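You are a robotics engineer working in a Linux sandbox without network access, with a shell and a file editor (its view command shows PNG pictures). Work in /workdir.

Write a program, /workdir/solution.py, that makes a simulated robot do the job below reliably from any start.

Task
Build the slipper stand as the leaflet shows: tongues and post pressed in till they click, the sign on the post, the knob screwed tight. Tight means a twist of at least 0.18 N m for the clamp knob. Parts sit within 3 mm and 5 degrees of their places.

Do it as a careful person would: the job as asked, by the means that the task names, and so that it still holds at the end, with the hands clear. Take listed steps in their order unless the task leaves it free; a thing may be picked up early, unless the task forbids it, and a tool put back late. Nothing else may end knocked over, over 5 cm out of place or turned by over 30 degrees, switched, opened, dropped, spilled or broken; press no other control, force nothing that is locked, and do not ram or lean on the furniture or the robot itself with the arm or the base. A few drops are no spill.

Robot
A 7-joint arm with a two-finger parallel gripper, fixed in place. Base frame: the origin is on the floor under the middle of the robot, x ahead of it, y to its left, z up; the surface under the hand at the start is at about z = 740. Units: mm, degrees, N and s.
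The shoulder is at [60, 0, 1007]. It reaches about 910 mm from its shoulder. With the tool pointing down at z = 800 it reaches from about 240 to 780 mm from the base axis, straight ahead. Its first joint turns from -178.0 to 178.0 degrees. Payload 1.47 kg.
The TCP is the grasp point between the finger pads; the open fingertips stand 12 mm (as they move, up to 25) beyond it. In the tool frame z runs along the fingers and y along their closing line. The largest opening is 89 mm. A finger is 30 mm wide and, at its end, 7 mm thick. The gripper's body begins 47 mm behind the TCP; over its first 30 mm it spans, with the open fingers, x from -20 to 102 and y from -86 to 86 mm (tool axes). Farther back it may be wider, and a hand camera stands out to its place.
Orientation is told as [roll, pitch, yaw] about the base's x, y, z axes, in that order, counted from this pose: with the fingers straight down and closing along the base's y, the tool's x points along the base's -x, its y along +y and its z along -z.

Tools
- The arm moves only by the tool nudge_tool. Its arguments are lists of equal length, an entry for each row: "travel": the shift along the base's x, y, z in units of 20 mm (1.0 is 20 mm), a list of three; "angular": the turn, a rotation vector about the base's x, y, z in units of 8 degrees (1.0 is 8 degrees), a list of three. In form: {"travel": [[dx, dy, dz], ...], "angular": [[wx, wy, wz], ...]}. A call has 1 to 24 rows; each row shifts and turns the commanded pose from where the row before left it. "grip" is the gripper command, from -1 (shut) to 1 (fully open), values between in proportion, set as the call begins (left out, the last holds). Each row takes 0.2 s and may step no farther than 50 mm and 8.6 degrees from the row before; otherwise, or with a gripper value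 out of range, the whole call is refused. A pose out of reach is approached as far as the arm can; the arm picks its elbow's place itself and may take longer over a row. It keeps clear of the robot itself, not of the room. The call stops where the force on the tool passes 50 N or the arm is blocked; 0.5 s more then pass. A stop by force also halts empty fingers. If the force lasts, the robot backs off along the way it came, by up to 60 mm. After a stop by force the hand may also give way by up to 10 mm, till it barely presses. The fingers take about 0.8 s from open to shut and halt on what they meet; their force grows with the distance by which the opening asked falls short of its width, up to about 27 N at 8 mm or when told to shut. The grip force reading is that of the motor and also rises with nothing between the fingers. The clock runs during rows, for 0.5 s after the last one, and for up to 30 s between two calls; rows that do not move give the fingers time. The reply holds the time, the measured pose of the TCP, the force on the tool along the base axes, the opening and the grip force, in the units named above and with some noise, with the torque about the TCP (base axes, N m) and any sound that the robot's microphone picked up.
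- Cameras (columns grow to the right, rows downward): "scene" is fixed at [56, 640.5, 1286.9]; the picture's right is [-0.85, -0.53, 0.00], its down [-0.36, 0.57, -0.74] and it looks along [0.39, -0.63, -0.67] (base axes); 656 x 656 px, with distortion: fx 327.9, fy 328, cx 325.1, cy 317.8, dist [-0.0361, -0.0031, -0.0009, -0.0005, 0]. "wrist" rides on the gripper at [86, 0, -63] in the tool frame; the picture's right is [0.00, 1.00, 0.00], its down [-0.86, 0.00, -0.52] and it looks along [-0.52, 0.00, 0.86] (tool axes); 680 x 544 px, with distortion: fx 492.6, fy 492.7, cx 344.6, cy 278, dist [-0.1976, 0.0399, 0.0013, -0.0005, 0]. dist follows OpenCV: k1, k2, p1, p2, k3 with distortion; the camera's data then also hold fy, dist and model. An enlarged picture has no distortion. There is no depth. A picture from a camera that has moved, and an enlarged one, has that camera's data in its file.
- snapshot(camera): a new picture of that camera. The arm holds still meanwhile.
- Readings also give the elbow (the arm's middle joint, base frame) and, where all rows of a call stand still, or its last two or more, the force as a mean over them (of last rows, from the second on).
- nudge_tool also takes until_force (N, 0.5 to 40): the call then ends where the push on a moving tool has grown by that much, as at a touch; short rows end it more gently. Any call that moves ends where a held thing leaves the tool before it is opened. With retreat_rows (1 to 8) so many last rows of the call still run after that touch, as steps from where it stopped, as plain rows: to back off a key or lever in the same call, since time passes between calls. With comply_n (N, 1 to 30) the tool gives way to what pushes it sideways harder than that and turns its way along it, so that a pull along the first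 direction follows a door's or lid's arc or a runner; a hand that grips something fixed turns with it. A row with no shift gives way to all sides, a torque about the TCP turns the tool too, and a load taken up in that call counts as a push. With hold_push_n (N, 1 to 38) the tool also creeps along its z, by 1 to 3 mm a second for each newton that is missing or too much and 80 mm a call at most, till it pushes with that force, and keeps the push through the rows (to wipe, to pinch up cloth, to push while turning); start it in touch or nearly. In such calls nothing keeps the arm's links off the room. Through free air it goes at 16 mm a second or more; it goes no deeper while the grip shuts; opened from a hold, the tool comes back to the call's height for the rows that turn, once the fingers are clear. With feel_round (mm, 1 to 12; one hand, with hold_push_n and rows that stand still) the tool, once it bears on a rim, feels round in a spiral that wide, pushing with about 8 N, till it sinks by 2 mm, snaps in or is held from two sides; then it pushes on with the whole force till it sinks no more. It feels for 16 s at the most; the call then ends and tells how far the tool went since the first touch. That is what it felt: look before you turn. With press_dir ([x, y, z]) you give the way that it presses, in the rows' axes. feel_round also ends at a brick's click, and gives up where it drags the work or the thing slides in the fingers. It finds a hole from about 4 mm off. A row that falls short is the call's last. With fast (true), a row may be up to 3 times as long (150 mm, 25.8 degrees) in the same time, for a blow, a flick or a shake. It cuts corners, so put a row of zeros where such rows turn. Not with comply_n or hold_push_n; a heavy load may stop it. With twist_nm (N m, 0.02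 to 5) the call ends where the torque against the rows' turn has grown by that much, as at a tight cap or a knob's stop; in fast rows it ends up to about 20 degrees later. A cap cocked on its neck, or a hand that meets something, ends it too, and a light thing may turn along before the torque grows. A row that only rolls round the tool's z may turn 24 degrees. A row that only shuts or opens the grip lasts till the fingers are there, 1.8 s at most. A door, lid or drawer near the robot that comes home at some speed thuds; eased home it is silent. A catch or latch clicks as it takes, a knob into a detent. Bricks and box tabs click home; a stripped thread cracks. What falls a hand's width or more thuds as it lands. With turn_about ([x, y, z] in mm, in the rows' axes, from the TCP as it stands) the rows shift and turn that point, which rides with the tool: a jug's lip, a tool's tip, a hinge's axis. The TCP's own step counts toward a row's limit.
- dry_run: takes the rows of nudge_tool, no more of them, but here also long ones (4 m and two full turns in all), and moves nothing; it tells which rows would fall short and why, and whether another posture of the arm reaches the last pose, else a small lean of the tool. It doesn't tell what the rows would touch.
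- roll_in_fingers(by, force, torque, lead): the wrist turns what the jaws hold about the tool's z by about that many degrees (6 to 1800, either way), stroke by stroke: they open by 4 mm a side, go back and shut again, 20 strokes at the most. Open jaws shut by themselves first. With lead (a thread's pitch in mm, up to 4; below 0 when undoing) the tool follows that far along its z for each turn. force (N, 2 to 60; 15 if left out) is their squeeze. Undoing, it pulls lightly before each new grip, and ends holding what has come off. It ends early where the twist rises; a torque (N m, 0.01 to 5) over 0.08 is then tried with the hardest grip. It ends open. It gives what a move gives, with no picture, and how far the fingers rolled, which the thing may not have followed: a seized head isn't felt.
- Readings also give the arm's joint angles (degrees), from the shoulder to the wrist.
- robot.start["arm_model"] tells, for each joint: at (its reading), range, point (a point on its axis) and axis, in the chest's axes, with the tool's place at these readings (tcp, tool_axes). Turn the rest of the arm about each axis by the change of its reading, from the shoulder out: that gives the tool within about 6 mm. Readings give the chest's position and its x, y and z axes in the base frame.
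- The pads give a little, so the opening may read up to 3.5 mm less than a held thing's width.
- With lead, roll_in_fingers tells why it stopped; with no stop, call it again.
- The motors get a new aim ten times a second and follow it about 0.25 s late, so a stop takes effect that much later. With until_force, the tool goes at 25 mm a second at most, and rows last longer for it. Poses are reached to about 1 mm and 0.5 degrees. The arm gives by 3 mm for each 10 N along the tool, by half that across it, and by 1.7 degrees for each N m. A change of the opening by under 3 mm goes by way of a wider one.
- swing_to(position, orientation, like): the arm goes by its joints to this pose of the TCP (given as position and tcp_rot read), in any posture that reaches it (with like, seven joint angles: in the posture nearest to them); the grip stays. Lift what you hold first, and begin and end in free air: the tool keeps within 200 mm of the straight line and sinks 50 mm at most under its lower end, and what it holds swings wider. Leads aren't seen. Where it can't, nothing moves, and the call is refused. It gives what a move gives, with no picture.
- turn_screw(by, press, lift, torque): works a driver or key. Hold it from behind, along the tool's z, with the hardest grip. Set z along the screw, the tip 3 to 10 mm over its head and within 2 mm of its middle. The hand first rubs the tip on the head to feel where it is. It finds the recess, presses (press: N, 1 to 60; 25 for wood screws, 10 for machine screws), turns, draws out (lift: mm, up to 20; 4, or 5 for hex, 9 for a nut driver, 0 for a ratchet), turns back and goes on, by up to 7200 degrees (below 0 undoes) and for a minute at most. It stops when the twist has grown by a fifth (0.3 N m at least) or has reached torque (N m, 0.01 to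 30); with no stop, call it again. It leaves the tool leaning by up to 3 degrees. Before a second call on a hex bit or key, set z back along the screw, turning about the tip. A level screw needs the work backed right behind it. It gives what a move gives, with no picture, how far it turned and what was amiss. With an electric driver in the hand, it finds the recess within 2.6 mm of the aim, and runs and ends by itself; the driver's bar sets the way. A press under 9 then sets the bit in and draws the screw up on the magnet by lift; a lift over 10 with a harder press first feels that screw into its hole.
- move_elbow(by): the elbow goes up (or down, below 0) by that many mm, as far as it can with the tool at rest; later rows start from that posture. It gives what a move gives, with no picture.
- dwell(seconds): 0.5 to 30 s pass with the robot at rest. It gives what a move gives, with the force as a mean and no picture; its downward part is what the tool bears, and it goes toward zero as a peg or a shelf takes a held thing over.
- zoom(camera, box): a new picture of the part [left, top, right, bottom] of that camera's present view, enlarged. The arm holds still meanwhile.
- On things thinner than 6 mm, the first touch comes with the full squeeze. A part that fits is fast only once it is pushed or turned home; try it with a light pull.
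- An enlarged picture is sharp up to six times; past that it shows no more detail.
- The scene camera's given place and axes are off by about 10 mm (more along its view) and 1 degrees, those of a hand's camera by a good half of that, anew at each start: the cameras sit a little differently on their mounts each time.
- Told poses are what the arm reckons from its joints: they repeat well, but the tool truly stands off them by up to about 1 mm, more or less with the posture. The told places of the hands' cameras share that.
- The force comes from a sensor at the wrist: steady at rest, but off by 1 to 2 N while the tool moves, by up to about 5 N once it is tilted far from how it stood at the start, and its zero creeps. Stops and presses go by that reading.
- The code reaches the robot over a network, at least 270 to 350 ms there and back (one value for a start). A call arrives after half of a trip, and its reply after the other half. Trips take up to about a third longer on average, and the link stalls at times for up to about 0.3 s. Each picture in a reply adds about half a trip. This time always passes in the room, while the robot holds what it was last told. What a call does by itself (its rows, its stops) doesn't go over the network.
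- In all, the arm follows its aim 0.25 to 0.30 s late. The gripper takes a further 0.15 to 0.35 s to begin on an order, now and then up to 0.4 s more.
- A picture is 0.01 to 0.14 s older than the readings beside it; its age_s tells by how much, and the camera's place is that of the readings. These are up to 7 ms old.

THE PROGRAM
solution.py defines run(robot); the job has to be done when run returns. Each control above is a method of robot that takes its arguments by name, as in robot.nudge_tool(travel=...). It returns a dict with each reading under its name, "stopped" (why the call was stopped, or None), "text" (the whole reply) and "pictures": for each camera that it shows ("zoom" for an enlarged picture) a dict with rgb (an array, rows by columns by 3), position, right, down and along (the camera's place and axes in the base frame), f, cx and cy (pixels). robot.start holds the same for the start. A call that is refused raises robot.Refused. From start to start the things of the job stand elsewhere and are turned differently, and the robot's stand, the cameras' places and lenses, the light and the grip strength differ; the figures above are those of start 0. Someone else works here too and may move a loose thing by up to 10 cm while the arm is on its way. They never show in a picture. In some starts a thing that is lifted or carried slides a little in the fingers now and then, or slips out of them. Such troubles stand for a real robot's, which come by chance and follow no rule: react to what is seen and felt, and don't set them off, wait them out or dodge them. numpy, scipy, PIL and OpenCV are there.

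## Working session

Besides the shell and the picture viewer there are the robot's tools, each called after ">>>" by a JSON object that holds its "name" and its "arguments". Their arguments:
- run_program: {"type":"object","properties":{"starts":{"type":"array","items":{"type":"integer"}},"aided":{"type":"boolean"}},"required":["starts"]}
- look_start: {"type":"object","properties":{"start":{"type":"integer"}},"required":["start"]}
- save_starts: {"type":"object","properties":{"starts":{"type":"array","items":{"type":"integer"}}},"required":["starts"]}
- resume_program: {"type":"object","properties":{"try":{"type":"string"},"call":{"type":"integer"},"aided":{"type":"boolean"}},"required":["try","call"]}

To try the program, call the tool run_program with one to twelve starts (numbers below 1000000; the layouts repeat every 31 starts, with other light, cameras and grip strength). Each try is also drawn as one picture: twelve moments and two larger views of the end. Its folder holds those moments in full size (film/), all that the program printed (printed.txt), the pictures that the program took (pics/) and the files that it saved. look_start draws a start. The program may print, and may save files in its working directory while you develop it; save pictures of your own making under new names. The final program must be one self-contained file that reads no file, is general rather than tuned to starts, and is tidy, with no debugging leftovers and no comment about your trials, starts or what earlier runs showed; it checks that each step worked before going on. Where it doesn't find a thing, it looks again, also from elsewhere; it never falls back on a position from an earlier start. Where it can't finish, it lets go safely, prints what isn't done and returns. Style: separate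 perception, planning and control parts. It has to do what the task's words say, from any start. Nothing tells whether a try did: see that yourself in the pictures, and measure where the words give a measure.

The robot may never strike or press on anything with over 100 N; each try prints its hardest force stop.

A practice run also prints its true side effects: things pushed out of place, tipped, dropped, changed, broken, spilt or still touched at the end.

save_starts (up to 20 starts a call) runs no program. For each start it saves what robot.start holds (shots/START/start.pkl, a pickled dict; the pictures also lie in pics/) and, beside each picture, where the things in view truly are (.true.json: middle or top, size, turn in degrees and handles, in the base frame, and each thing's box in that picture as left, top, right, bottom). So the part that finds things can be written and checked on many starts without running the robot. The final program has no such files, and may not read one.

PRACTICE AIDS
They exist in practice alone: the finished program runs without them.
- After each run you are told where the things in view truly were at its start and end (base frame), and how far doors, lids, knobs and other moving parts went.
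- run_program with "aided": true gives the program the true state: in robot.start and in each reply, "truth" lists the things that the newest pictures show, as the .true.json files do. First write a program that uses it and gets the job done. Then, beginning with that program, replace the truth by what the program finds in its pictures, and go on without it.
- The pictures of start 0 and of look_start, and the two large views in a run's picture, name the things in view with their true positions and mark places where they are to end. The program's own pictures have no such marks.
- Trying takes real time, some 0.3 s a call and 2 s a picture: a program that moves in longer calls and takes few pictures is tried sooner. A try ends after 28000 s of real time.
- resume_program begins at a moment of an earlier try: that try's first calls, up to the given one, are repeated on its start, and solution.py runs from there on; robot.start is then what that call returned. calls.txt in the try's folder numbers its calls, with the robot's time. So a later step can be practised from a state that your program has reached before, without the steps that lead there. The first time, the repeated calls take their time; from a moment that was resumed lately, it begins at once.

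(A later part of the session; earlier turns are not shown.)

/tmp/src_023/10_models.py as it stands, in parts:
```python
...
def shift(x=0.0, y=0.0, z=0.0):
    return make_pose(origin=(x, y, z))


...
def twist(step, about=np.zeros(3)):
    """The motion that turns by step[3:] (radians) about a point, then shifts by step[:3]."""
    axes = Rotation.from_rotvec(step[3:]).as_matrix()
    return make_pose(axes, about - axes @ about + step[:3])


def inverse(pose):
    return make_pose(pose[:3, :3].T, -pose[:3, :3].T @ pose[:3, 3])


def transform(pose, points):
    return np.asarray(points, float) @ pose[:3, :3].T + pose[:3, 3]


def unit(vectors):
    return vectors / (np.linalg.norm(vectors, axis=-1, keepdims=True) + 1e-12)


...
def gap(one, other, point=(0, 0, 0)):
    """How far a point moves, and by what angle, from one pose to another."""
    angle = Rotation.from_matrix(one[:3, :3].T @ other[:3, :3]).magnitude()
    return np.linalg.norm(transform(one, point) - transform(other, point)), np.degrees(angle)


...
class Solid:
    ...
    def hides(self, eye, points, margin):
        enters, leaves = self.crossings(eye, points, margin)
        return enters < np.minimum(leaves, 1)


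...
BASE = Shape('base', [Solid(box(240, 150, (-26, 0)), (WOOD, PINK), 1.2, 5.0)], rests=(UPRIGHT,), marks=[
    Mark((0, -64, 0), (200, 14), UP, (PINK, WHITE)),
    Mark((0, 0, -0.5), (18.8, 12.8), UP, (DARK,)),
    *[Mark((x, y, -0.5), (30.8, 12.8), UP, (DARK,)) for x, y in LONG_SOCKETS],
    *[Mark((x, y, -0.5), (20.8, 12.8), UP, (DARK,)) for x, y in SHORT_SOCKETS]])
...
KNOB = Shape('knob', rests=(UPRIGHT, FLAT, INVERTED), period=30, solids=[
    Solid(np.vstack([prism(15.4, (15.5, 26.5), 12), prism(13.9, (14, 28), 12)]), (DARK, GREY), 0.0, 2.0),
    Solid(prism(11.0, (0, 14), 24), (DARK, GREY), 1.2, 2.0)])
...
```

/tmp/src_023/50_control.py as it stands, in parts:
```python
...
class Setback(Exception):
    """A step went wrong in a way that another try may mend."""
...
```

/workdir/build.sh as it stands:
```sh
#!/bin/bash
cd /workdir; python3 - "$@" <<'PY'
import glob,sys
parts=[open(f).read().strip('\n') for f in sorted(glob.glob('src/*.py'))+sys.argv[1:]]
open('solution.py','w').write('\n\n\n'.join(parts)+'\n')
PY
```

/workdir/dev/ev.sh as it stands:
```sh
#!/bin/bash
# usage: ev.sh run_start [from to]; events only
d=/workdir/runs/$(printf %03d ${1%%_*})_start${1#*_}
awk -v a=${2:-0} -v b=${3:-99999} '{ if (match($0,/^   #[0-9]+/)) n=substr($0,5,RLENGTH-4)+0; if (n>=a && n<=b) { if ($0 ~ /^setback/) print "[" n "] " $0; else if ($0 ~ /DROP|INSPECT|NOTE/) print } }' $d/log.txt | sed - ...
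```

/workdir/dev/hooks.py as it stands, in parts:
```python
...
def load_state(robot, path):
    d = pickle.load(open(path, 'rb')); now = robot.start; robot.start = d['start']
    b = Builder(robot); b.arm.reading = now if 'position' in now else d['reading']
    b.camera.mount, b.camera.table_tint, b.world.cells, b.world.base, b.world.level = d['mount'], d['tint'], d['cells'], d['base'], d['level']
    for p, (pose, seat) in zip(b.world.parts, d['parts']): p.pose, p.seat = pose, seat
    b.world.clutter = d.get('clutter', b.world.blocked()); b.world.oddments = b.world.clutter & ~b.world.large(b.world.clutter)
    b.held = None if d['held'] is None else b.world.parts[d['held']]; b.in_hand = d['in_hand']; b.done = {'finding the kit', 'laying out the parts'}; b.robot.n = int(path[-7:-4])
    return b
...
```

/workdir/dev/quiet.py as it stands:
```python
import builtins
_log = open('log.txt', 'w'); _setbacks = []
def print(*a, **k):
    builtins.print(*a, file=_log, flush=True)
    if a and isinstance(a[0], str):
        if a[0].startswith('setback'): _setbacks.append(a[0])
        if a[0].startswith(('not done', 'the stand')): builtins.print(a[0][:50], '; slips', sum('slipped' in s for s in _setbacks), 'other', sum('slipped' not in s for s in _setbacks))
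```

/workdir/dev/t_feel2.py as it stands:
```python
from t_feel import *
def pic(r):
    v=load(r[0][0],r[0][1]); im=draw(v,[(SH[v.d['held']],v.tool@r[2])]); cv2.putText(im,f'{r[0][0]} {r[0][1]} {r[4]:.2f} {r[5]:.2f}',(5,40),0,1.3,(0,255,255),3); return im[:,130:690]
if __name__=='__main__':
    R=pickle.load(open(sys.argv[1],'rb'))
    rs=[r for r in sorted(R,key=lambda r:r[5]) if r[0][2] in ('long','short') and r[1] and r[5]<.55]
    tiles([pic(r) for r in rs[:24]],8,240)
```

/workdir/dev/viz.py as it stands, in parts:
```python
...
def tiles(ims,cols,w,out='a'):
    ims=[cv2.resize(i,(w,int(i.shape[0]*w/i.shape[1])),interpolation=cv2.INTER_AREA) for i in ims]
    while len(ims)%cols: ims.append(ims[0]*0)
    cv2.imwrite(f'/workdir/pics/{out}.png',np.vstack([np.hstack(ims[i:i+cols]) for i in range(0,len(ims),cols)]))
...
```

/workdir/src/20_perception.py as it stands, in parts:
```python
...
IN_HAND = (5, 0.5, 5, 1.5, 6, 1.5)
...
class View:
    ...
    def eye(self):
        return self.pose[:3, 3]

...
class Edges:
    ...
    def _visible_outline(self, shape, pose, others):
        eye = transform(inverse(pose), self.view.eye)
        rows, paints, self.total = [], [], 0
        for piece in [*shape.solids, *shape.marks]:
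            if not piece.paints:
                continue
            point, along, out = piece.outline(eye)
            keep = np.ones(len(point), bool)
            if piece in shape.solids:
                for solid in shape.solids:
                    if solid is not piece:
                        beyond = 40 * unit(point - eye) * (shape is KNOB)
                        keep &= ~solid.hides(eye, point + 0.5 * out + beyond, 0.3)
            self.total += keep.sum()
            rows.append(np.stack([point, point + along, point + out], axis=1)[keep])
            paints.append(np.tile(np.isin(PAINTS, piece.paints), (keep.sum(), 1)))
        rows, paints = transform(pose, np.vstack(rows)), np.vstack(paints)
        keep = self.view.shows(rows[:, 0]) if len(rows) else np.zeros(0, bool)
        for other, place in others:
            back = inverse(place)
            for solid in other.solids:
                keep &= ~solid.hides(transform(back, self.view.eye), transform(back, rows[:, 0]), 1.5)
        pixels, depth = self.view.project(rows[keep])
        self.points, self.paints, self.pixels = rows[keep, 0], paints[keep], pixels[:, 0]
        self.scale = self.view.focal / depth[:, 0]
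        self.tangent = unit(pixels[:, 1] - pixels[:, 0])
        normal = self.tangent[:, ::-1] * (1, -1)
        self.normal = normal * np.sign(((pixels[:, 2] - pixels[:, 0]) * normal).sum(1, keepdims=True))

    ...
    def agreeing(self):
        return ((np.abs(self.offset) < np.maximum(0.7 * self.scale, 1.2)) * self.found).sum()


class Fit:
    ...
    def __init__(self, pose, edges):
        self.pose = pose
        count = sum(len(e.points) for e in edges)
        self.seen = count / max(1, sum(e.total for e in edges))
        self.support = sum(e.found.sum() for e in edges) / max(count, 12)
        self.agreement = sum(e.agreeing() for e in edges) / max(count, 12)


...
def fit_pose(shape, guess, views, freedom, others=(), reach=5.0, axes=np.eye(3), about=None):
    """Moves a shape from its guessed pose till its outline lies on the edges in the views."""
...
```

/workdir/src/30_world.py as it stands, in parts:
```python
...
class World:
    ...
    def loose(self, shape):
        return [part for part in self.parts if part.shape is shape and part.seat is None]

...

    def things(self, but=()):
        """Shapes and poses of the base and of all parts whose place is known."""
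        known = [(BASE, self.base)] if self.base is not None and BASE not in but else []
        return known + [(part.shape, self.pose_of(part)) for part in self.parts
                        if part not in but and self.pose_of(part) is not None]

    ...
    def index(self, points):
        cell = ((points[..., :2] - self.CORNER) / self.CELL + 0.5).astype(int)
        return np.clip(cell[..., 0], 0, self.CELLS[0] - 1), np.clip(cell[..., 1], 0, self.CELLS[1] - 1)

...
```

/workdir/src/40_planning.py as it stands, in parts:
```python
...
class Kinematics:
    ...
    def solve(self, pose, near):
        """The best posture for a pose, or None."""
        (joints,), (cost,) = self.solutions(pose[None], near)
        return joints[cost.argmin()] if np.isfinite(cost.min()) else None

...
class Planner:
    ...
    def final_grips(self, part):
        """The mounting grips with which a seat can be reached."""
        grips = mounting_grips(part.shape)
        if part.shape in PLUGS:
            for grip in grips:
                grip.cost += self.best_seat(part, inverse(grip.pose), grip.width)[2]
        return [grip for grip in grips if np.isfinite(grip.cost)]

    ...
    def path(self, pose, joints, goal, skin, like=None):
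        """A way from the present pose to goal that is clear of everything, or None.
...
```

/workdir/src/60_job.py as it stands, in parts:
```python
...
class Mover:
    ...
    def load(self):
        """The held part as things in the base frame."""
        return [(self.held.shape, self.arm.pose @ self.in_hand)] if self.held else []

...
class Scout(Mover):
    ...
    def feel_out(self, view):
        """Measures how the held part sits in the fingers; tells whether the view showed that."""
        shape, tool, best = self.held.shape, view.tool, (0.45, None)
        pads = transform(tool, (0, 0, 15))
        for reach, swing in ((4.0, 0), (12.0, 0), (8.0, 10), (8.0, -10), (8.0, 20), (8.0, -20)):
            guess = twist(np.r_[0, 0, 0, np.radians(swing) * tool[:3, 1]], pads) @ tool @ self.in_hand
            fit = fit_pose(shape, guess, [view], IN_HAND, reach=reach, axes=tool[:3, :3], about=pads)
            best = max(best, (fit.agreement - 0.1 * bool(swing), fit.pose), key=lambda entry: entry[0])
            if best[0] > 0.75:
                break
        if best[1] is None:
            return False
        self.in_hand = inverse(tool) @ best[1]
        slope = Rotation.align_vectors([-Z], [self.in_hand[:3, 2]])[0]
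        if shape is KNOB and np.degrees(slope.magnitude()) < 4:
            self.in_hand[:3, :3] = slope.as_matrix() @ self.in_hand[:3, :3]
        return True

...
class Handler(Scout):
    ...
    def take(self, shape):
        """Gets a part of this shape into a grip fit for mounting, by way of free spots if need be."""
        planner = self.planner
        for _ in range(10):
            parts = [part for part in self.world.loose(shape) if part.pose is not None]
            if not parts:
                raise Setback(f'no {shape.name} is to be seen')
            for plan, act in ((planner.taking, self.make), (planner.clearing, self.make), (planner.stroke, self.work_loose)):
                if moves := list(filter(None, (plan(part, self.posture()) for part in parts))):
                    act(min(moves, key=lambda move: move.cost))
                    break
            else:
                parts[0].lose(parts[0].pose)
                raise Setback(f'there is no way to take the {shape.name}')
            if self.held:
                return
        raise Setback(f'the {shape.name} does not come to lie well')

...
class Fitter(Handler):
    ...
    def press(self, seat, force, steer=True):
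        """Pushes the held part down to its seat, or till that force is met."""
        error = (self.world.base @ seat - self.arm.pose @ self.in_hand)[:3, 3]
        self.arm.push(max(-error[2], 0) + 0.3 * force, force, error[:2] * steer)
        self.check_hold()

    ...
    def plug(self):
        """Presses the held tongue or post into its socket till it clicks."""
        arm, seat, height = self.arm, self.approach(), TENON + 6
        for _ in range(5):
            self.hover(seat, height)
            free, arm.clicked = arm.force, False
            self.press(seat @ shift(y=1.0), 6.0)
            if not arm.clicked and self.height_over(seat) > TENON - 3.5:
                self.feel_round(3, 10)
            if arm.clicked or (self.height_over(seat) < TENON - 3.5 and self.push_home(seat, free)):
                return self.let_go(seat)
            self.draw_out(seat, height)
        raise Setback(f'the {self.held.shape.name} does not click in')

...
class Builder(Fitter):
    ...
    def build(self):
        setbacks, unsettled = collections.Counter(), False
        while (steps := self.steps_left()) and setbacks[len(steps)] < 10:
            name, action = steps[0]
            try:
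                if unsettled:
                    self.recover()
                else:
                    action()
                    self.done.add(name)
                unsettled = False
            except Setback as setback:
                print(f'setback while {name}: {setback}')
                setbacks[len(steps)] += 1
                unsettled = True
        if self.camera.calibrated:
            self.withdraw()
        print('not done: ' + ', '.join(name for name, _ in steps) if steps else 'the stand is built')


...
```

View /workdir/pics/a.png

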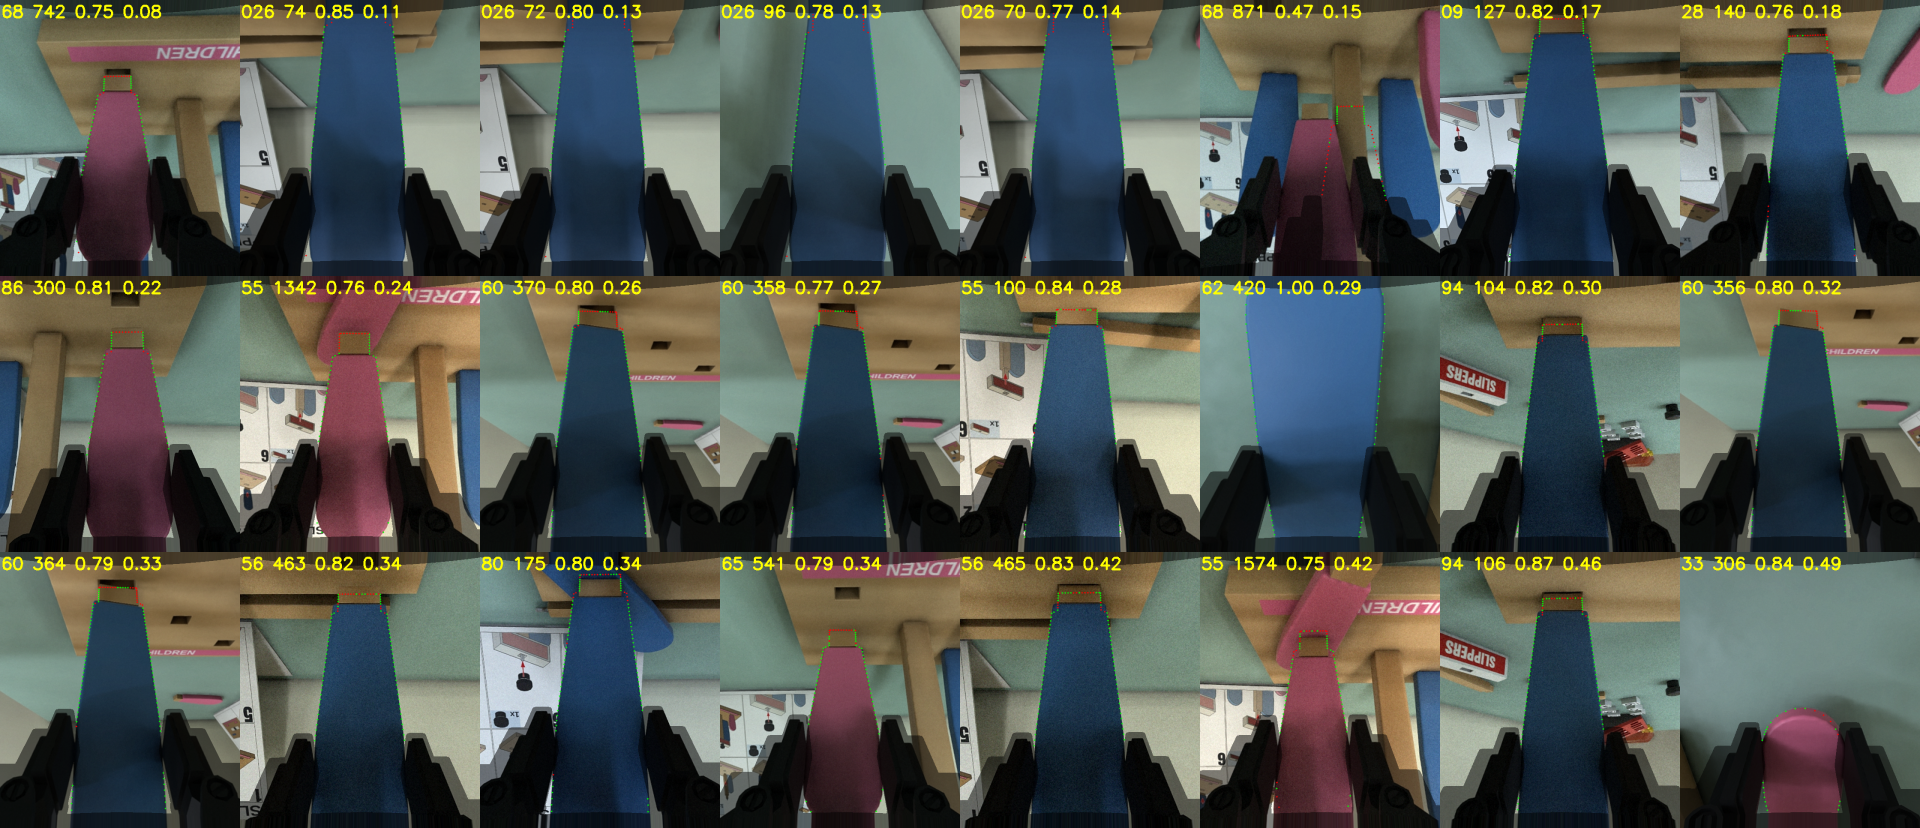

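```bash
cd /workdir; python3 - <<'E'
p='src/20_perception.py'; s=open(p).read()
s=s.replace('''                        beyond = 40 * unit(point - eye) * (shape is KNOB)
                        keep &= ~solid.hides(eye, point + 0.5 * out + beyond, 0.3)
''','''                        beyond = 40 * unit(point - eye) * (shape is KNOB)
                        seam_shows = solid.paints not in ((), piece.paints)
                        keep &= ~solid.hides(eye, point + 0.5 * out + beyond, -0.6 if seam_shows else 0.3)
''')
s=s.replace('''        return ((np.abs(self.offset) < np.maximum(0.7 * self.scale, 1.2)) * self.found).sum()
''','''        return (np.abs(self.offset) < np.maximum(0.7 * self.scale, 1.2)) * self.found

    def weakest_agreement(self):
        """The share of the outline that agrees with the picture, for the direction in which it is least."""
        agreeing, whole = self.normal.T * self.agreeing() @ self.normal, self.normal.T @ self.normal + 2 * np.eye(2)
        return np.linalg.eigvals(np.linalg.solve(whole, agreeing)).real.min()
''')
s=s.replace('''        self.agreement = sum(e.agreeing() for e in edges) / max(count, 12)
''','''        self.agreement = sum(e.agreeing().sum() for e in edges) / max(count, 12)
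        self.weakest = max(e.weakest_agreement() for e in edges)
''')
open(p,'w').write(s)
p='src/60_job.py'; s=open(p).read()
old=s[s.index("        shape, tool, best = self.held.shape, view.tool, (0.45, None)"):s.index("        slope = Rotation.align_vectors([-Z]")]
new='''        shape, tool, rated = self.held.shape, view.tool, []
        pads = transform(tool, (0, 0, 15))
        for reach, swing in ((4.0, 0), (12.0, 0), (8.0, 6), (8.0, -6), (8.0, 12), (8.0, -12), (8.0, 20), (8.0, -20)):
            guess = twist(np.r_[0, 0, 0, np.radians(swing) * tool[:3, 1]], pads) @ tool @ self.in_hand
            fit = fit_pose(shape, guess, [view], IN_HAND, reach=reach, axes=tool[:3, :3], about=pads)
            if fit.agreement > 0.45 + 0.1 * bool(swing):
                rated.append((fit.agreement + fit.weakest / 2 - 0.15 * bool(swing), fit.pose))
            if fit.agreement > 0.75 and fit.weakest > 0.55:
                break
        if not rated:
            return False
        self.in_hand = inverse(tool) @ max(rated, key=lambda entry: entry[0])[1]
'''
s=s.replace(old,new); open(p,'w').write(s)
E
grep -n 'agreeing\|fit_pose(.*\[\]' src/*; ./build.sh; cd dev; cat > /tmp/cmp.py <<'E'
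import sys; sys.path.insert(0,'/workdir/dev')
from t_feel2 import *
A,B=(pickle.load(open(f,'rb')) for f in sys.argv[1:3]); ims=[]
for n in ('long','short','post','sign','knob'):
    d=np.array([S.gap(a[2],b[2]) for a,b in zip(A,B) if a[0][2]==n]); print(n,np.percentile(d,(50,90),axis=0).round(2).tolist(),(d[:,0]>2).sum())
for a,b in zip(A,B):
    if S.gap(a[2],b[2])[0]>2.5: print(a[0],np.round(S.gap(a[2],b[2]),1),np.round(a[4:],2),np.round(b[4:],2)); ims.append(pic(b))
tiles(ims[:32],8,240)
E
time OMP_NUM_THREADS=1 python3 t_feel.py /tmp/feel1.pkl; python3 /tmp/cmp.py /tmp/feel0.pkl /tmp/feel1.pkl
```

```text
src/20_perception.py:247:    def agreeing(self):
src/20_perception.py:252:        agreeing, whole = self.normal.T * self.agreeing() @ self.normal, self.normal.T @ self.normal + 2 * np.eye(2)
src/20_perception.py:253:        return np.linalg.eigvals(np.linalg.solve(whole, agreeing)).real.min()
src/20_perception.py:264:        self.agreement = sum(e.agreeing().sum() for e in edges) / max(count, 12)
long 209 0 [  4   0   1   4   0   5   4  14  76 101]
short 223 3 [  2   1   0   0   2   7  10  29 103  69]
post 89 0 [ 8  8  0  0  3  2  1 10 57  0]
sign 79 0 [ 1  0  0  1  0  0  1 24 49  3]
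knob 223 1 [  1   0   0   3   6  10  15  72 116   0]
long [[0.58, 0.22], [1.35, 0.51]] 14
short [[0.3, 0.24], [1.42, 0.84]] 13
post [[0.0, 0.0], [0.07, 0.09]] 7
sign [[0.0, 0.0], [0.0, 0.0]] 0
knob [[0.0, 0.0], [0.0, 0.0]] 1
('021_155', 100, 'long') [4.  0.3] [0.84 0.28] [0.94 0.81]
('021_155', 1204, 'short') [3.7 1.8] [0.86 0.59] [0.96 0.86]
('021_155', 1574, 'short') [7.5 2.9] [0.75 0.42] [0.99 0.91]
('021_156', 330, 'long') [4.6 1.9] [0.92 0.82] [0.99 0.93]
('021_156', 463, 'long') [10.1  0.5] [0.82 0.34] [0.95 0.85]
('021_156', 465, 'long') [8.9 0.7] [0.83 0.42] [0.92 0.77]
('021_156', 501, 'post') [4.6 0.3] [0.76 0.27] [0.89 0.84]
('021_156', 503, 'post') [5.1 0.2] [0.84 0.35] [0.95 0.89]
('021_158', 353, 'short') [25.8 16.3] [0.81 0.52] [0.86 0.63]
('021_165', 175, 'post') [2.7 2.7] [0.93 0.07] [1.  0.1]
('021_167', 552, 'post') [11.2  3.6] [1.   0.07] [0.97 0.47]
('021_167', 580, 'post') [13.8  4.5] [1.   0.07] [0.97 0.51]
('021_167', 608, 'post') [13.2  4.2] [1.   0.07] [0.98 0.56]
('021_168', 742, 'short') [4.7 1.5] [0.75 0.08] [0.96 0.91]
('021_168', 871, 'short') [15.3  5.6] [0.47 0.15] [0.3  0.18]
('021_168', 914, 'short') [8.1 3.4] [0.78 0.53] [0.92 0.85]
('021_180', 175, 'long') [4.  1.2] [0.8  0.34] [0.95 0.88]
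('023_186', 300, 'short') [5.3 1.2] [0.81 0.22] [0.98 0.91]
('023_194', 104, 'long') [8.4 0.4] [0.82 0.3 ] [0.94 0.74]
('023_194', 106, 'long') [6.2 0.4] [0.87 0.46] [0.95 0.87]
('023_195', 336, 'short') [5.7 4.4] [0.66 0.5 ] [0.82 0.74]
('023_199', 109, 'long') [3.6 1.2] [0.92 0.8 ] [0.85 0.6 ]
('023_209', 127, 'long') [4.9 0.2] [0.82 0.17] [0.97 0.93]
('027_1026', 66, 'long') [20.5  1.2] [0.78 0.73] [0.97 0.87]
('027_1026', 68, 'long') [20.4  1. ] [0.75 0.68] [0.98 0.86]
('027_1026', 184, 'long') [5.9 1.7] [0.83 0.79] [0.99 0.93]
('027_1035', 288, 'short') [3.1 1.3] [0.84 0.72] [0.82 0.59]
real	1m34.012s
user	2m32.683s
sys	0m24.896s
```

View /workdir/pics/a.png

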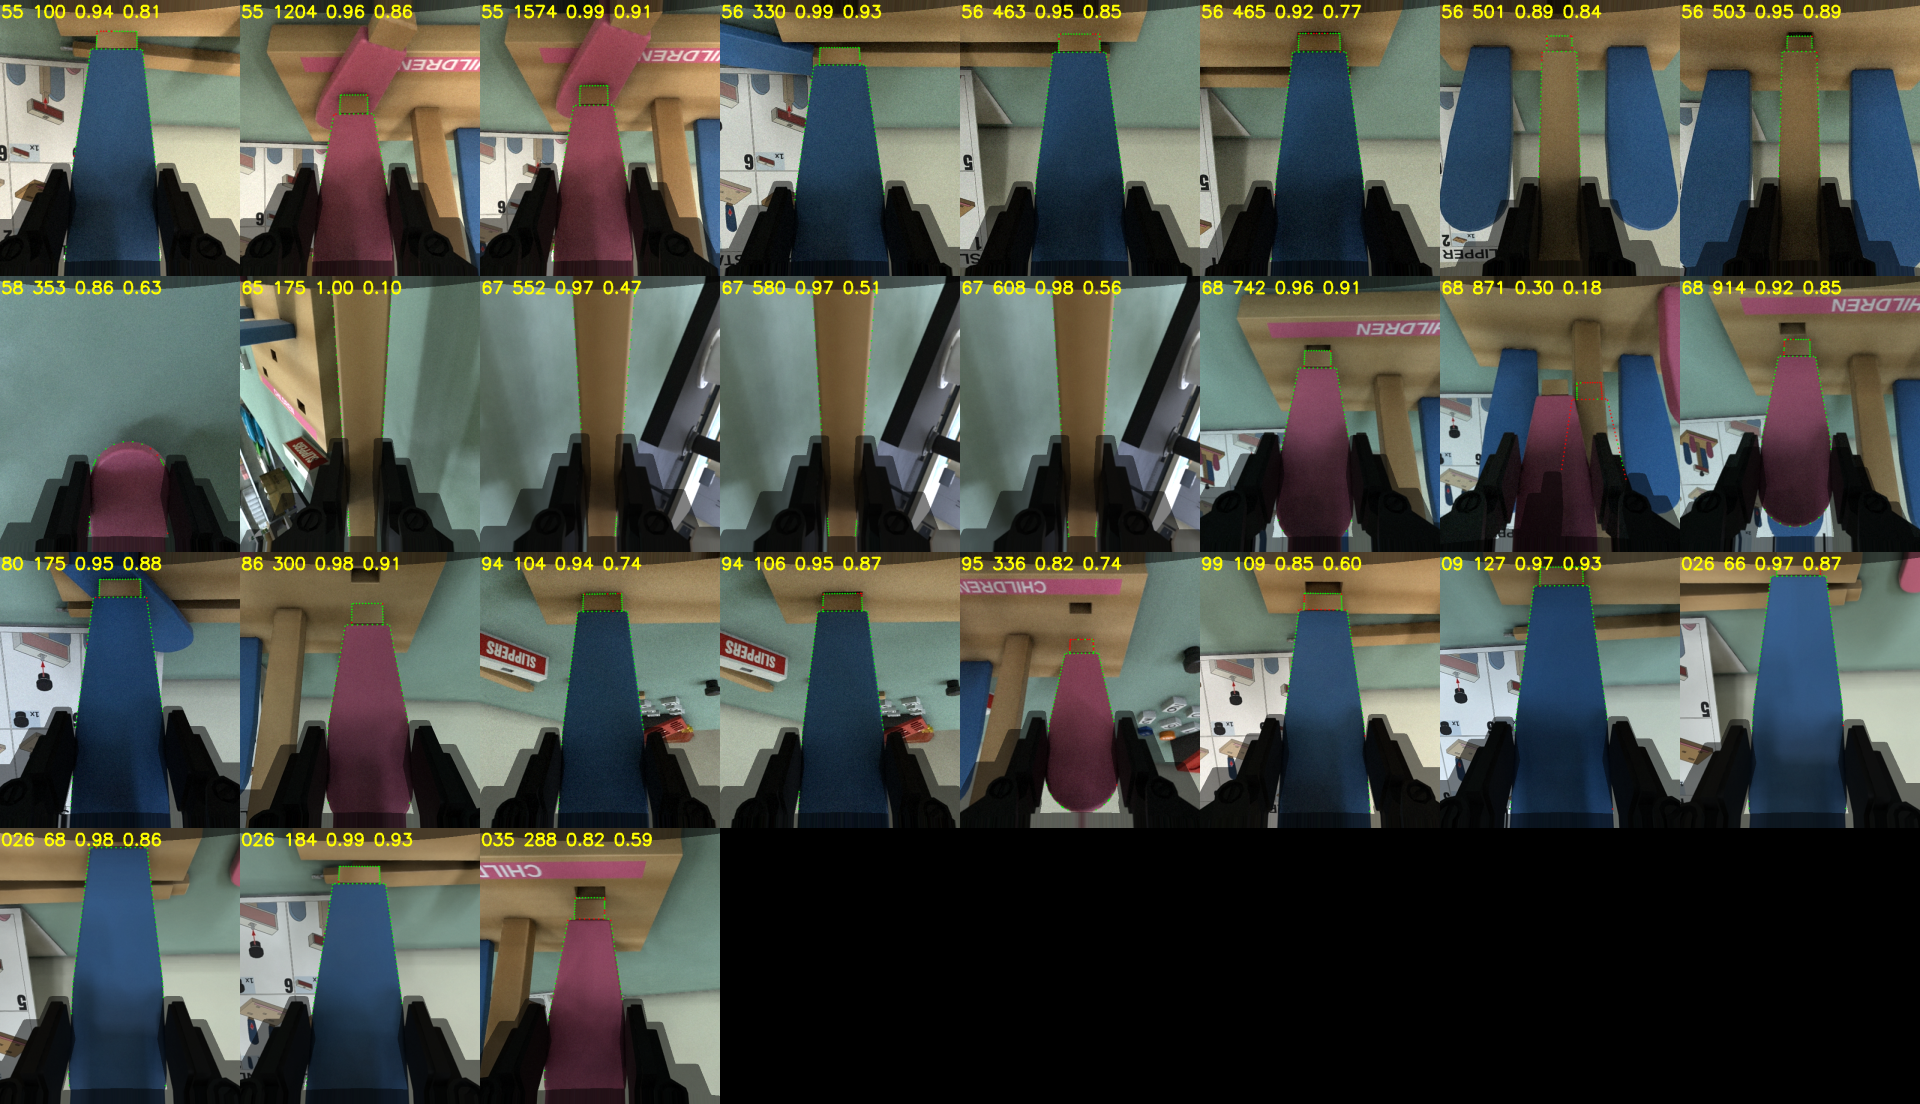

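```bash
cd /workdir; sed -i 's/self.normal.T @ self.normal + 2 \* np.eye(2)/self.normal.T @ self.normal + 4 * np.eye(2)/' src/20_perception.py; sed -i 's/fit.agreement > 0.75 and fit.weakest > 0.55/fit.agreement > 0.75 and fit.weakest > 0.68/' src/60_job.py; ./build.sh; cd dev; time OMP_NUM_THREADS=1 python3 t_feel.py /tmp/feel2.pkl; python3 /tmp/cmp.py /tmp/feel1.pkl /tmp/feel2.pkl; python3 - <<'E'
import sys; sys.path.insert(0,'/workdir/dev')
from viz import *
A,B=(pickle.load(open(f,'rb')) for f in ('/tmp/feel0.pkl','/tmp/feel2.pkl'))
for n in ('long','short'):
    d=np.array([(S.inverse(a[2])@b[2])[:3,3] for a,b in zip(A,B) if a[0][2]==n and a[5]>.8]); print(n,len(d),np.median(d,0),d.std(0))
    for R in (A,B):
        d=np.array([r[3] for r,a in zip(R,A) if r[0][2]==n and a[5]>.8]); print(np.median(d,0))
E
cat presses.py
```

```text
long 209 0 [  4   0   1   4   0   3   3  13  78 103]
short 223 3 [  2   1   0   0   2   3  11  30 105  69]
post 89 0 [10  8  0  0  2  1  1 10 57  0]
sign 79 0 [ 1  0  0  1  0  0  1 24 49  3]
knob 223 1 [  1   0   0   3   5   8  15  67 124   0]
long [[0.0, 0.0], [0.0, 0.0]] 3
short [[0.0, 0.0], [0.02, 0.01]] 3
post [[0.0, 0.0], [0.0, 0.0]] 2
sign [[0.0, 0.0], [0.0, 0.0]] 0
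knob [[0.0, 0.0], [0.03, 0.02]] 1
('020_132', 40, 'long') [6.6 2.5] [0.81 0.64] [0.98 0.87]
('021_167', 552, 'post') [11.2  3.6] [0.97 0.47] [1.   0.07]
('021_167', 580, 'post') [13.8  4.5] [0.97 0.51] [1.   0.07]
('023_186', 62, 'long') [4.5 1.4] [0.85 0.59] [0.99 0.93]
('023_199', 107, 'long') [4.6 2.6] [0.78 0.59] [0.99 0.93]
('023_209', 241, 'short') [5.7 0.6] [0.8  0.71] [1.   0.83]
('027_1020', 168, 'short') [4.  3.6] [0.9 0.6] [1.   0.82]
('027_1023', 779, 'knob') [3.1 4.1] [0.9  0.66] [1.   0.82]
('027_1035', 288, 'short') [2.8 1.4] [0.82 0.59] [0.84 0.77]
long 166 [ 0.    0.35 -0.32] [0.04 0.46 0.8 ]
[2.2  0.71]
[2.36 0.74]
short 161 [ 0.    0.23 -0.2 ] [0.03 0.44 0.31]
[1.98 1.06]
[2.15 1.08]
from viz import *
import re
def P(M): return np.r_[M[:3,3],S.Rotation.from_matrix(M[:3,:3]).as_rotvec(degrees=True)].round(1)
def one(run):
    out=[]; L=open(rundir(run)+'/log.txt').read().split('\n'); snaps=sorted(int(f[-7:-4]) for f in glob.glob(rundir(run)+'/v*.pkl')); prev=None
    V=[load(run,n) for n in snaps[:10]]; cam=V[0].camera
    for v in V: v.camera=cam
    base,_=S.calibrate(cam,V[7].d['base'],V)
    for l in L:
        m=re.match(r'   #(\d+) nudge\d+ (\{.*?\})? ?t: \S+ (\[.*?\]) (\[.*?\])',l)
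        if not m: continue
        n=int(m[1]); T=tool_of(dict(position=eval(m[3]),tcp_rot=eval(m[4])))
        if m[2] and re.search(r"until_force': 6\.0",m[2]) and len(out)<7:
            v=load(run,max(s for s in snaps if s<n)); v.camera=cam
            if v.load:
                sh,p=v.load[0]
                f=S.fit_pose(sh,p,[v],S.IN_HAND,reach=4.,axes=v.tool[:3,:3],about=S.transform(v.tool,(0,0,15)))
                fb=S.fit_pose(S.BASE,base,[v],(2,2,.7,.1,.1,.4),v.things[1:]+[(sh,f.pose)],4.); b=fb.pose
                ih=S.inverse(v.tool)@f.pose; Q=S.inverse(b)@T@ih
                seat=min([S.shift(x,y)@S.turn('z',a) for x,y in S.LONG_SOCKETS+S.SHORT_SOCKETS+[(0,0)] for a in (0,180)],key=lambda s:sum(S.gap(s,Q)))
                out.append(f'{run} {n} {sh.name[0]} base {P(S.inverse(base)@b)[[0,1,2,5]]} {fb.agreement:.2f} {f.agreement:.2f} to {P(S.inverse(seat)@Q)} '+('SNAP' if 'snap' in l else ''))
        prev=T
    return '\n'.join(re.sub(' +',' ',o) for o in out)
from multiprocessing import Pool
with Pool(2) as p: print('\n'.join(p.map(one,sys.argv[1:])))
real	1m44.995s
user	2m53.922s
sys	0m26.902s
```

```bash
cd /workdir; python3 - <<'E'
p='src/20_perception.py'; s=open(p).read()
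s=s.replace("self.weakest = max(e.weakest_agreement() for e in edges)","self.weakest = max((e.weakest_agreement() for e in edges), default=0.0)")
open(p,'w').write(s)
p='src/30_world.py'; s=open(p).read()
s=s.replace('''    def things(self, but=()):''','''    def over_base(self, part):
        points = transform(inverse(self.base) @ part.pose, part.shape.skin)
        return (np.abs(points[:, :2]) < BASE.size[:2] / 2).all(1).any()

    def things(self, but=()):''')
open(p,'w').write(s)
p='src/60_job.py'; s=open(p).read()
s=s.replace('''        """Gets a part of this shape into a grip fit for mounting, by way of free spots if need be."""
        planner = self.planner
        for _ in range(10):
            parts = [part for part in self.world.loose(shape) if part.pose is not None]
            if not parts:
                raise Setback(f'no {shape.name} is to be seen')
''','''        """Gets a part of this shape into a grip fit for mounting, by way of free spots if need be.

        One that has fallen on the base goes first, since it may cover a socket.
        """
        world, planner = self.world, self.planner
        for _ in range(10):
            parts = [part for part in world.loose(shape) if part.pose is not None]
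            parts = list(filter(world.over_base, parts)) or parts
            if not parts:
                raise Setback(f'no {shape.name} is to be seen')
            if not planner.final_grips(parts[0]):
                raise Setback(f'the place of the {shape.name} is out of reach')
''')
s=s.replace("self.press(seat @ shift(y=1.0), 6.0)","self.press(seat @ shift(y=1.2), 6.0)")
s=s.replace('''            except Setback as setback:
                print(f'setback while''','''            except (Setback, ValueError, self.robot.Refused) as setback:
                print(f'setback while''')
open(p,'w').write(s)
E
./build.sh; cd dev; time OMP_NUM_THREADS=1 python3 t_plan.py 2>&1 | tail -40
```

```text
Still running in the background as job /tmp/bash_jobs.1000/6e1b71f76ac3 (pid 10214).
```

```bash
cat /tmp/bash_jobs.1000/6e1b71f76ac3/stdout /tmp/bash_jobs.1000/6e1b71f76ac3/stderr; ps aux | grep t_plan | head
```

```text
0 l>133 L2.2/-28 l>246 L2.1/-29 p>272(c2.0,o16) P2.4/-25 s>99 S1.2/-27 s>117 S1.3/-27 S0.0/80 K0.0/86 90s
1 l>109 L1.1/-30 l>245 L1.8/-25 p>301(c0.0,o9) P1.0/-28 s>71 S0.6/-30 s>81 S1.5/-31 S0.0/75 K0.0/80 92s
2 l>80 L1.1/-31 l>198 L1.5/-26 p>268 P0.8/-29 s>35 S0.5/-31 s>71(c0.0,o16) S1.5/-31 S0.0/74 K0.0/80 94s
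3 l>118 L1.1/-31 l>229(c1.1,o26) L1.8/-26 p>268(c0.5,o9) P1.0/-28 s>149 S0.6/-30 s>153 S1.5/-31 S0.0/75 K0.0/80 90s
4 l>239(c1.1,o26) L1.5/-26 l>443 L1.5/-26 P2.2/-25 s>140 S1.8/-33 s>103 S1.8/-33 S0.0/72 K0.0/77 68s
5 l>78 L0.0/64 l>145(c0.0,o16) L0.0/78 P0.0/65 s>69 S0.0/69 s>64 S0.0/64 S0.0/68 K0.0/73 69s
6 l>105 L0.0/75 l>128 L0.0/68 P0.0/73 s>23 S0.0/71 s>50 S0.0/77 S0.0/68 K0.0/73 66s
7 l>33 L1.7/-26 l>199 L1.6/-27 p>299(c0.0,o16) P2.3/-25 s>50 S1.4/-31 s>117 S1.4/-30 S0.0/74 k>319(c1.1,o26) K0.0/79 96s
8 l>98 L0.0/85 l>143 L0.0/84 P0.5/56 s>74 S0.0/57 s>97 S2.7/62 S0.0/68 K0.0/74 61s
9 l>38 L0.0/98 l>199 L0.0/95 p>227 P1.9/-42 s>32 S0.8/40 s>46 S*2.9/-34 S0.1/67 K0.0/73 75s
10 l>62 L1.2/-27 l>44 L1.6/-26 p>316 P*2.7/-28 s>85 S2.0/-35 s>121 S2.5/-34 S0.0/70 k>194 K0.0/75 95s
11 l>70 L0.0/87 l>153 L0.0/56 p>331 P0.0/88 s>67 S0.0/86 s>93(c0.0,o16) S0.0/96 S0.0/69 K0.0/74 72s
12 l>183 L0.0/102 l>267 L0.0/99 P*0.0/88 s>20 S1.3/32 s>254 S*2.8/-30 S0.0/67 K0.0/72 52s
13 l>224 L1.1/-28 l>193 L2.0/-25 p>311 P1.6/-27 s>123 S1.5/-33 s>45(c1.6,o26) S2.5/-32 S0.0/71 K0.0/76 73s
14 l>100 L0.0/80 l>119 L0.0/66 p>282 P0.0/72 S0.0/77 s>23 S0.0/70 S0.0/70 K0.0/75 65s
15 l>84 L0.0/75 l>72 L0.0/66 P0.0/70 s>48 S0.0/73 s>134 S0.0/69 S0.0/67 K0.0/72 56s
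16 l>108 L0.0/83 l>234 L0.0/80 P0.0/60 s>2 S0.0/62 s>42 S0.1/61 S0.0/67 K0.0/72 64s
17 l>87 L0.0/60 l>253 L0.0/78 P0.0/81 s>68 S0.0/83 s>78 S0.0/80 S0.0/67 K0.0/72 60s
18 l>77 L0.0/69 l>73 L0.0/75 p>185 P0.0/69 s>69 S0.0/73 s>141 S0.0/67 S0.0/68 K0.0/74 71s
19 l>92 L0.0/68 l>293 L0.0/73 p>67 P0.0/77 s>34 S0.0/76 s>165 S0.0/81 S0.0/67 K0.0/72 75s
20 l>45 L0.0/87 l>242 L0.0/52 P0.0/57 s>94 S0.0/60 s>114 S0.0/57 S0.0/67 K0.0/72 61s
21 l>84 L0.0/77 l>106 L0.0/65 P0.0/78 s>67 S0.0/83 s>66 S0.0/77 S0.0/68 K0.0/73 57s
22 l>157 L0.0/107 l>47 L0.6/28 P0.9/29 s>83 S0.2/31 s>194 S*2.0/-29 S0.0/67 k>158 K0.0/72 73s
23 l>86 L1.1/-28 l>49 L2.4/-25 p>246 P1.4/-27 s>18 S1.3/-32 s>115 S*2.5/-24 S0.0/72 K0.0/77 79s
24 l>169 L0.0/85 l>135 L0.0/83 p>282(c1.3,o26) P0.0/56 s>80 S0.0/59 s>118 S0.7/58 S0.0/67 k>316(c1.1,o26) K0.0/72 88s
25 l>89 L0.9/28 l>279 L1.2/-29 p>294(c1.6,o9) P0.9/-31 s>96 S0.9/29 s>293 S0.8/-30 S0.0/78 K0.0/84 86s
26 l>80 L1.7/-27 l>128(c0.0,o9) L1.6/-26 p>267 P2.2/-25 s>51 S1.4/-31 s>40 S1.4/-31 S0.0/74 K0.0/79 79s
27 l>77 L0.0/65 l>323 L0.0/74 p>73 P0.0/68 s>39 S0.0/69 s>110 S0.0/68 S0.0/67 K0.0/72 67s
28 l>61 L0.0/56 l>162 L0.0/81 p>298 P0.0/58 s>15 S0.0/60 s>30 S0.4/60 S0.0/67 k>293 K0.0/72 96s
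29 l>104 L0.0/87 l>164 L0.0/86 P0.4/52 s>77 S0.0/54 s>141 S2.9/58 S0.0/68 K0.0/73 71s
30 l>106 L0.0/81 l>147 L0.0/78 P*0.0/80 s>73 S0.0/86 s>29 S0.0/82 s>148 S0.0/67 K0.0/72 86s

real	20m6.691s
user	37m31.149s
sys	0m38.711s
agent    10586  0.0  0.0   4320  2632 ?        S    05:04   0:00 grep t_plan
```

```bash
cd /workdir; cat > dev/r1.py <<'E'
def run(robot):
    b = load_state(robot, '/workdir/runs/027_start1023/s612.pkl')
    b.build()
E
./build.sh dev/hooks.py dev/r1.py dev/quiet.py
```

```text
(no output)
```

>>> {"name": "resume_program", "arguments": {"try": "027_start1023", "call": 612, "aided": true}}

```text
start 1023: the program ran to its end; ended at 2130 s after 310 calls; force stops 0; side effects: none; picture: runs/028_start1023/film.png
truly, at the start (base frame, mm): slipper stand base middle [685.0, 95.0, 753.0], turned -82.0 degrees; slipper sign middle [476.0, -49.0, 758.0], turned 147.0 degrees; short tongue middle [680.0, -199.0, 746.0], turned -79.0 degrees; short tongue middle [703.0, 280.0, 746.0], turned -92.0 degrees; long tongue middle [626.0, 367.0, 746.0], turned -77.0 degrees; long tongue middle [715.0, -101.0, 746.0], turned -97.0 degrees; stand post middle [812.0, 107.0, 749.0], turned 179.0 degrees; clamp knob middle [498.0, 245.0, 754.0], turned -51.0 degrees; small nine tile middle [550.0, 455.0, 749.0], turned -78.0 degrees; small zero tile middle [550.0, 530.0, 749.0], turned -155.0 degrees; small two tile middle [625.0, 455.0, 749.0], turned -65.0 degrees; small six tile middle [625.0, 530.0, 749.0], turned -105.0 degrees; small seven tile middle [550.0, 600.0, 749.0], turned -70.0 degrees
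truly, at the end (base frame, mm): slipper stand base middle [684.0, 95.0, 753.0], turned -82.0 degrees; slipper sign middle [543.0, 127.0, 752.0], turned 74.0 degrees; short tongue middle [652.0, 24.0, 815.0], turned -82.0 degrees; short tongue middle [531.0, 8.0, 746.0], turned -91.0 degrees; long tongue middle [717.0, 166.0, 840.0], turned -83.0 degrees; long tongue middle [735.0, 35.0, 842.0], turned -82.0 degrees; stand post middle [684.0, 95.0, 876.0], turned -83.0 degrees; clamp knob middle [684.0, 95.0, 1006.0], turned 120.0 degrees
the stand is built ; slips 0 other 4
```

```bash
cd /workdir; dev/ev.sh 27_1023 0 620; echo; dev/ev.sh 28_1023; python3 - <<'E'
import pickle
for r,n in (('027',612),('027',590),('028',None)):
    import glob
    fs=sorted(glob.glob(f'/workdir/runs/{r}_start1023/v*.pkl'))
    f=fs[0] if n is None else f'/workdir/runs/{r}_start1023/v{n}.pkl'
    d=pickle.load(open(f,'rb')); t=d['truth']; t=t['things'] if isinstance(t,dict) else t
    print(f,[(x['name'],x['centre']) for x in t or []])
E
ls runs/028_start1023 | grep -v '^[vs][0-9]'; head -c 600 runs/028_start1023/printed.txt
```

```text
 DROP 206 short [100 -87 275.]
[210] the short slipped
 I 241 short True at [512 45 746.] true ([510, 44, 746], 90, 1.7) tilt 90 up [-0 1 0.]
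 DROP 321 sign [-57 -43 284.]
[325] the sign slipped
 I 358 sign True at [456 15 752.] true ([454, 16, 752], 90, 2.0) tilt 90 up [0 1 0.]
[380] the sign is no longer where it was
 I 410 sign True at [460 31 795.] true ([459, 32, 795], 90, 1.5) tilt 90 up [-1 0 -0.]
 DROP 445 sign [ -9 -41 283.]
[449] the sign slipped
 I 484 sign True at [628 110 784.] true ([626, 110, 784], 0, 1.9) tilt 0 up [0 0 1.]
 DROP 534 knob [-24 -59 279.]
[538] the knob slipped
 I 580 knob False at [851 -30 785.] true ([627, 39, 780], 180, 234.5) tilt
 I 580 knob False at [ 686 96 1006.] true ([627, 39, 780], 180, 240.4) tilt
 I 590 knob False at [853 -32 756.] true ([627, 39, 780], 180, 237.6) tilt
 I 593 knob False at [ 881 -446 756.] true ([627, 39, 780], 180, 548.2) tilt
 I 612 knob True at [629 39 780.] true ([627, 39, 780], 180, 2.1) tilt 180 up [ 0 0 -1.]

[618] the knob is no longer where it was
 I 649 knob True at [579 53 754.] true ([575, 53, 755], 96, 4.2) tilt 78 up [0.78 0.59 0.2 ]
 I 669 knob True at [569 53 754.] true ([567, 54, 754], 73, 1.8) tilt 72 up [0.79 0.52 0.31]
[681] the fingers missed the knob
 I 712 knob True at [568 50 754.] true ([566, 50, 754], 73, 1.6) tilt 73 up [-0.87 0.38 0.3 ]
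[723] the fingers missed the knob
 I 756 knob True at [568 46 754.] true ([567, 46, 754], 73, 1.4) tilt 71 up [0.74 0.6 0.32]
[766] the fingers missed the knob
 I 799 knob False at [570 41 756.] true ([567, 41, 754], 73, 3.9) tilt
 I 848 knob True at [568 40 754.] true ([567, 41, 754], 73, 1.2) tilt 73 up [0.72 0.63 0.3 ]
/workdir/runs/027_start1023/v612.pkl [('slipper stand base', [684.0, 95.0, 753.0]), ('slipper sign', [685.0, 95.0, 974.0]), ('short tongue', [651.0, 24.0, 815.0]), ('short tongue', [634.0, 155.0, 815.0]), ('long tongue', [717.0, 166.0, 840.0]), ('long tongue', [735.0, 35.0, 840.0]), ('stand post', [684.0, 95.0, 876.0]), ('clamp knob', [627.0, 39.0, 780.0]), ('small nine tile', [550.0, 455.0, 749.0]), ('small two tile', [625.0, 455.0, 749.0])]
/workdir/runs/027_start1023/v590.pkl [('slipper stand base', [684.0, 95.0, 753.0]), ('slipper sign', [685.0, 95.0, 974.0]), ('short tongue', [651.0, 24.0, 815.0]), ('short tongue', [634.0, 155.0, 815.0]), ('long tongue', [717.0, 166.0, 840.0]), ('long tongue', [735.0, 35.0, 840.0]), ('stand post', [684.0, 95.0, 876.0]), ('clamp knob', [627.0, 39.0, 780.0]), ('slipper stand leaflet', [940.0, -194.0, 873.0])]
/workdir/runs/028_start1023/v618.pkl [('slipper stand base', [684.0, 95.0, 753.0]), ('slipper sign', [543.0, 126.0, 752.0]), ('short tongue', [652.0, 24.0, 815.0]), ('short tongue', [530.0, 17.0, 746.0]), ('long tongue', [717.0, 166.0, 840.0]), ('long tongue', [735.0, 35.0, 842.0]), ('stand post', [684.0, 95.0, 876.0]), ('clamp knob', [575.0, 53.0, 755.0]), ('slipper stand leaflet', [940.0, -194.0, 873.0]), ('small two tile', [625.0, 455.0, 749.0]), ('small nine tile', [550.0, 455.0, 749.0])]
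calls.txt
film
film.png
log.txt
pics
printed.txt
solution.py
the stand is built ; slips 0 other 4
```

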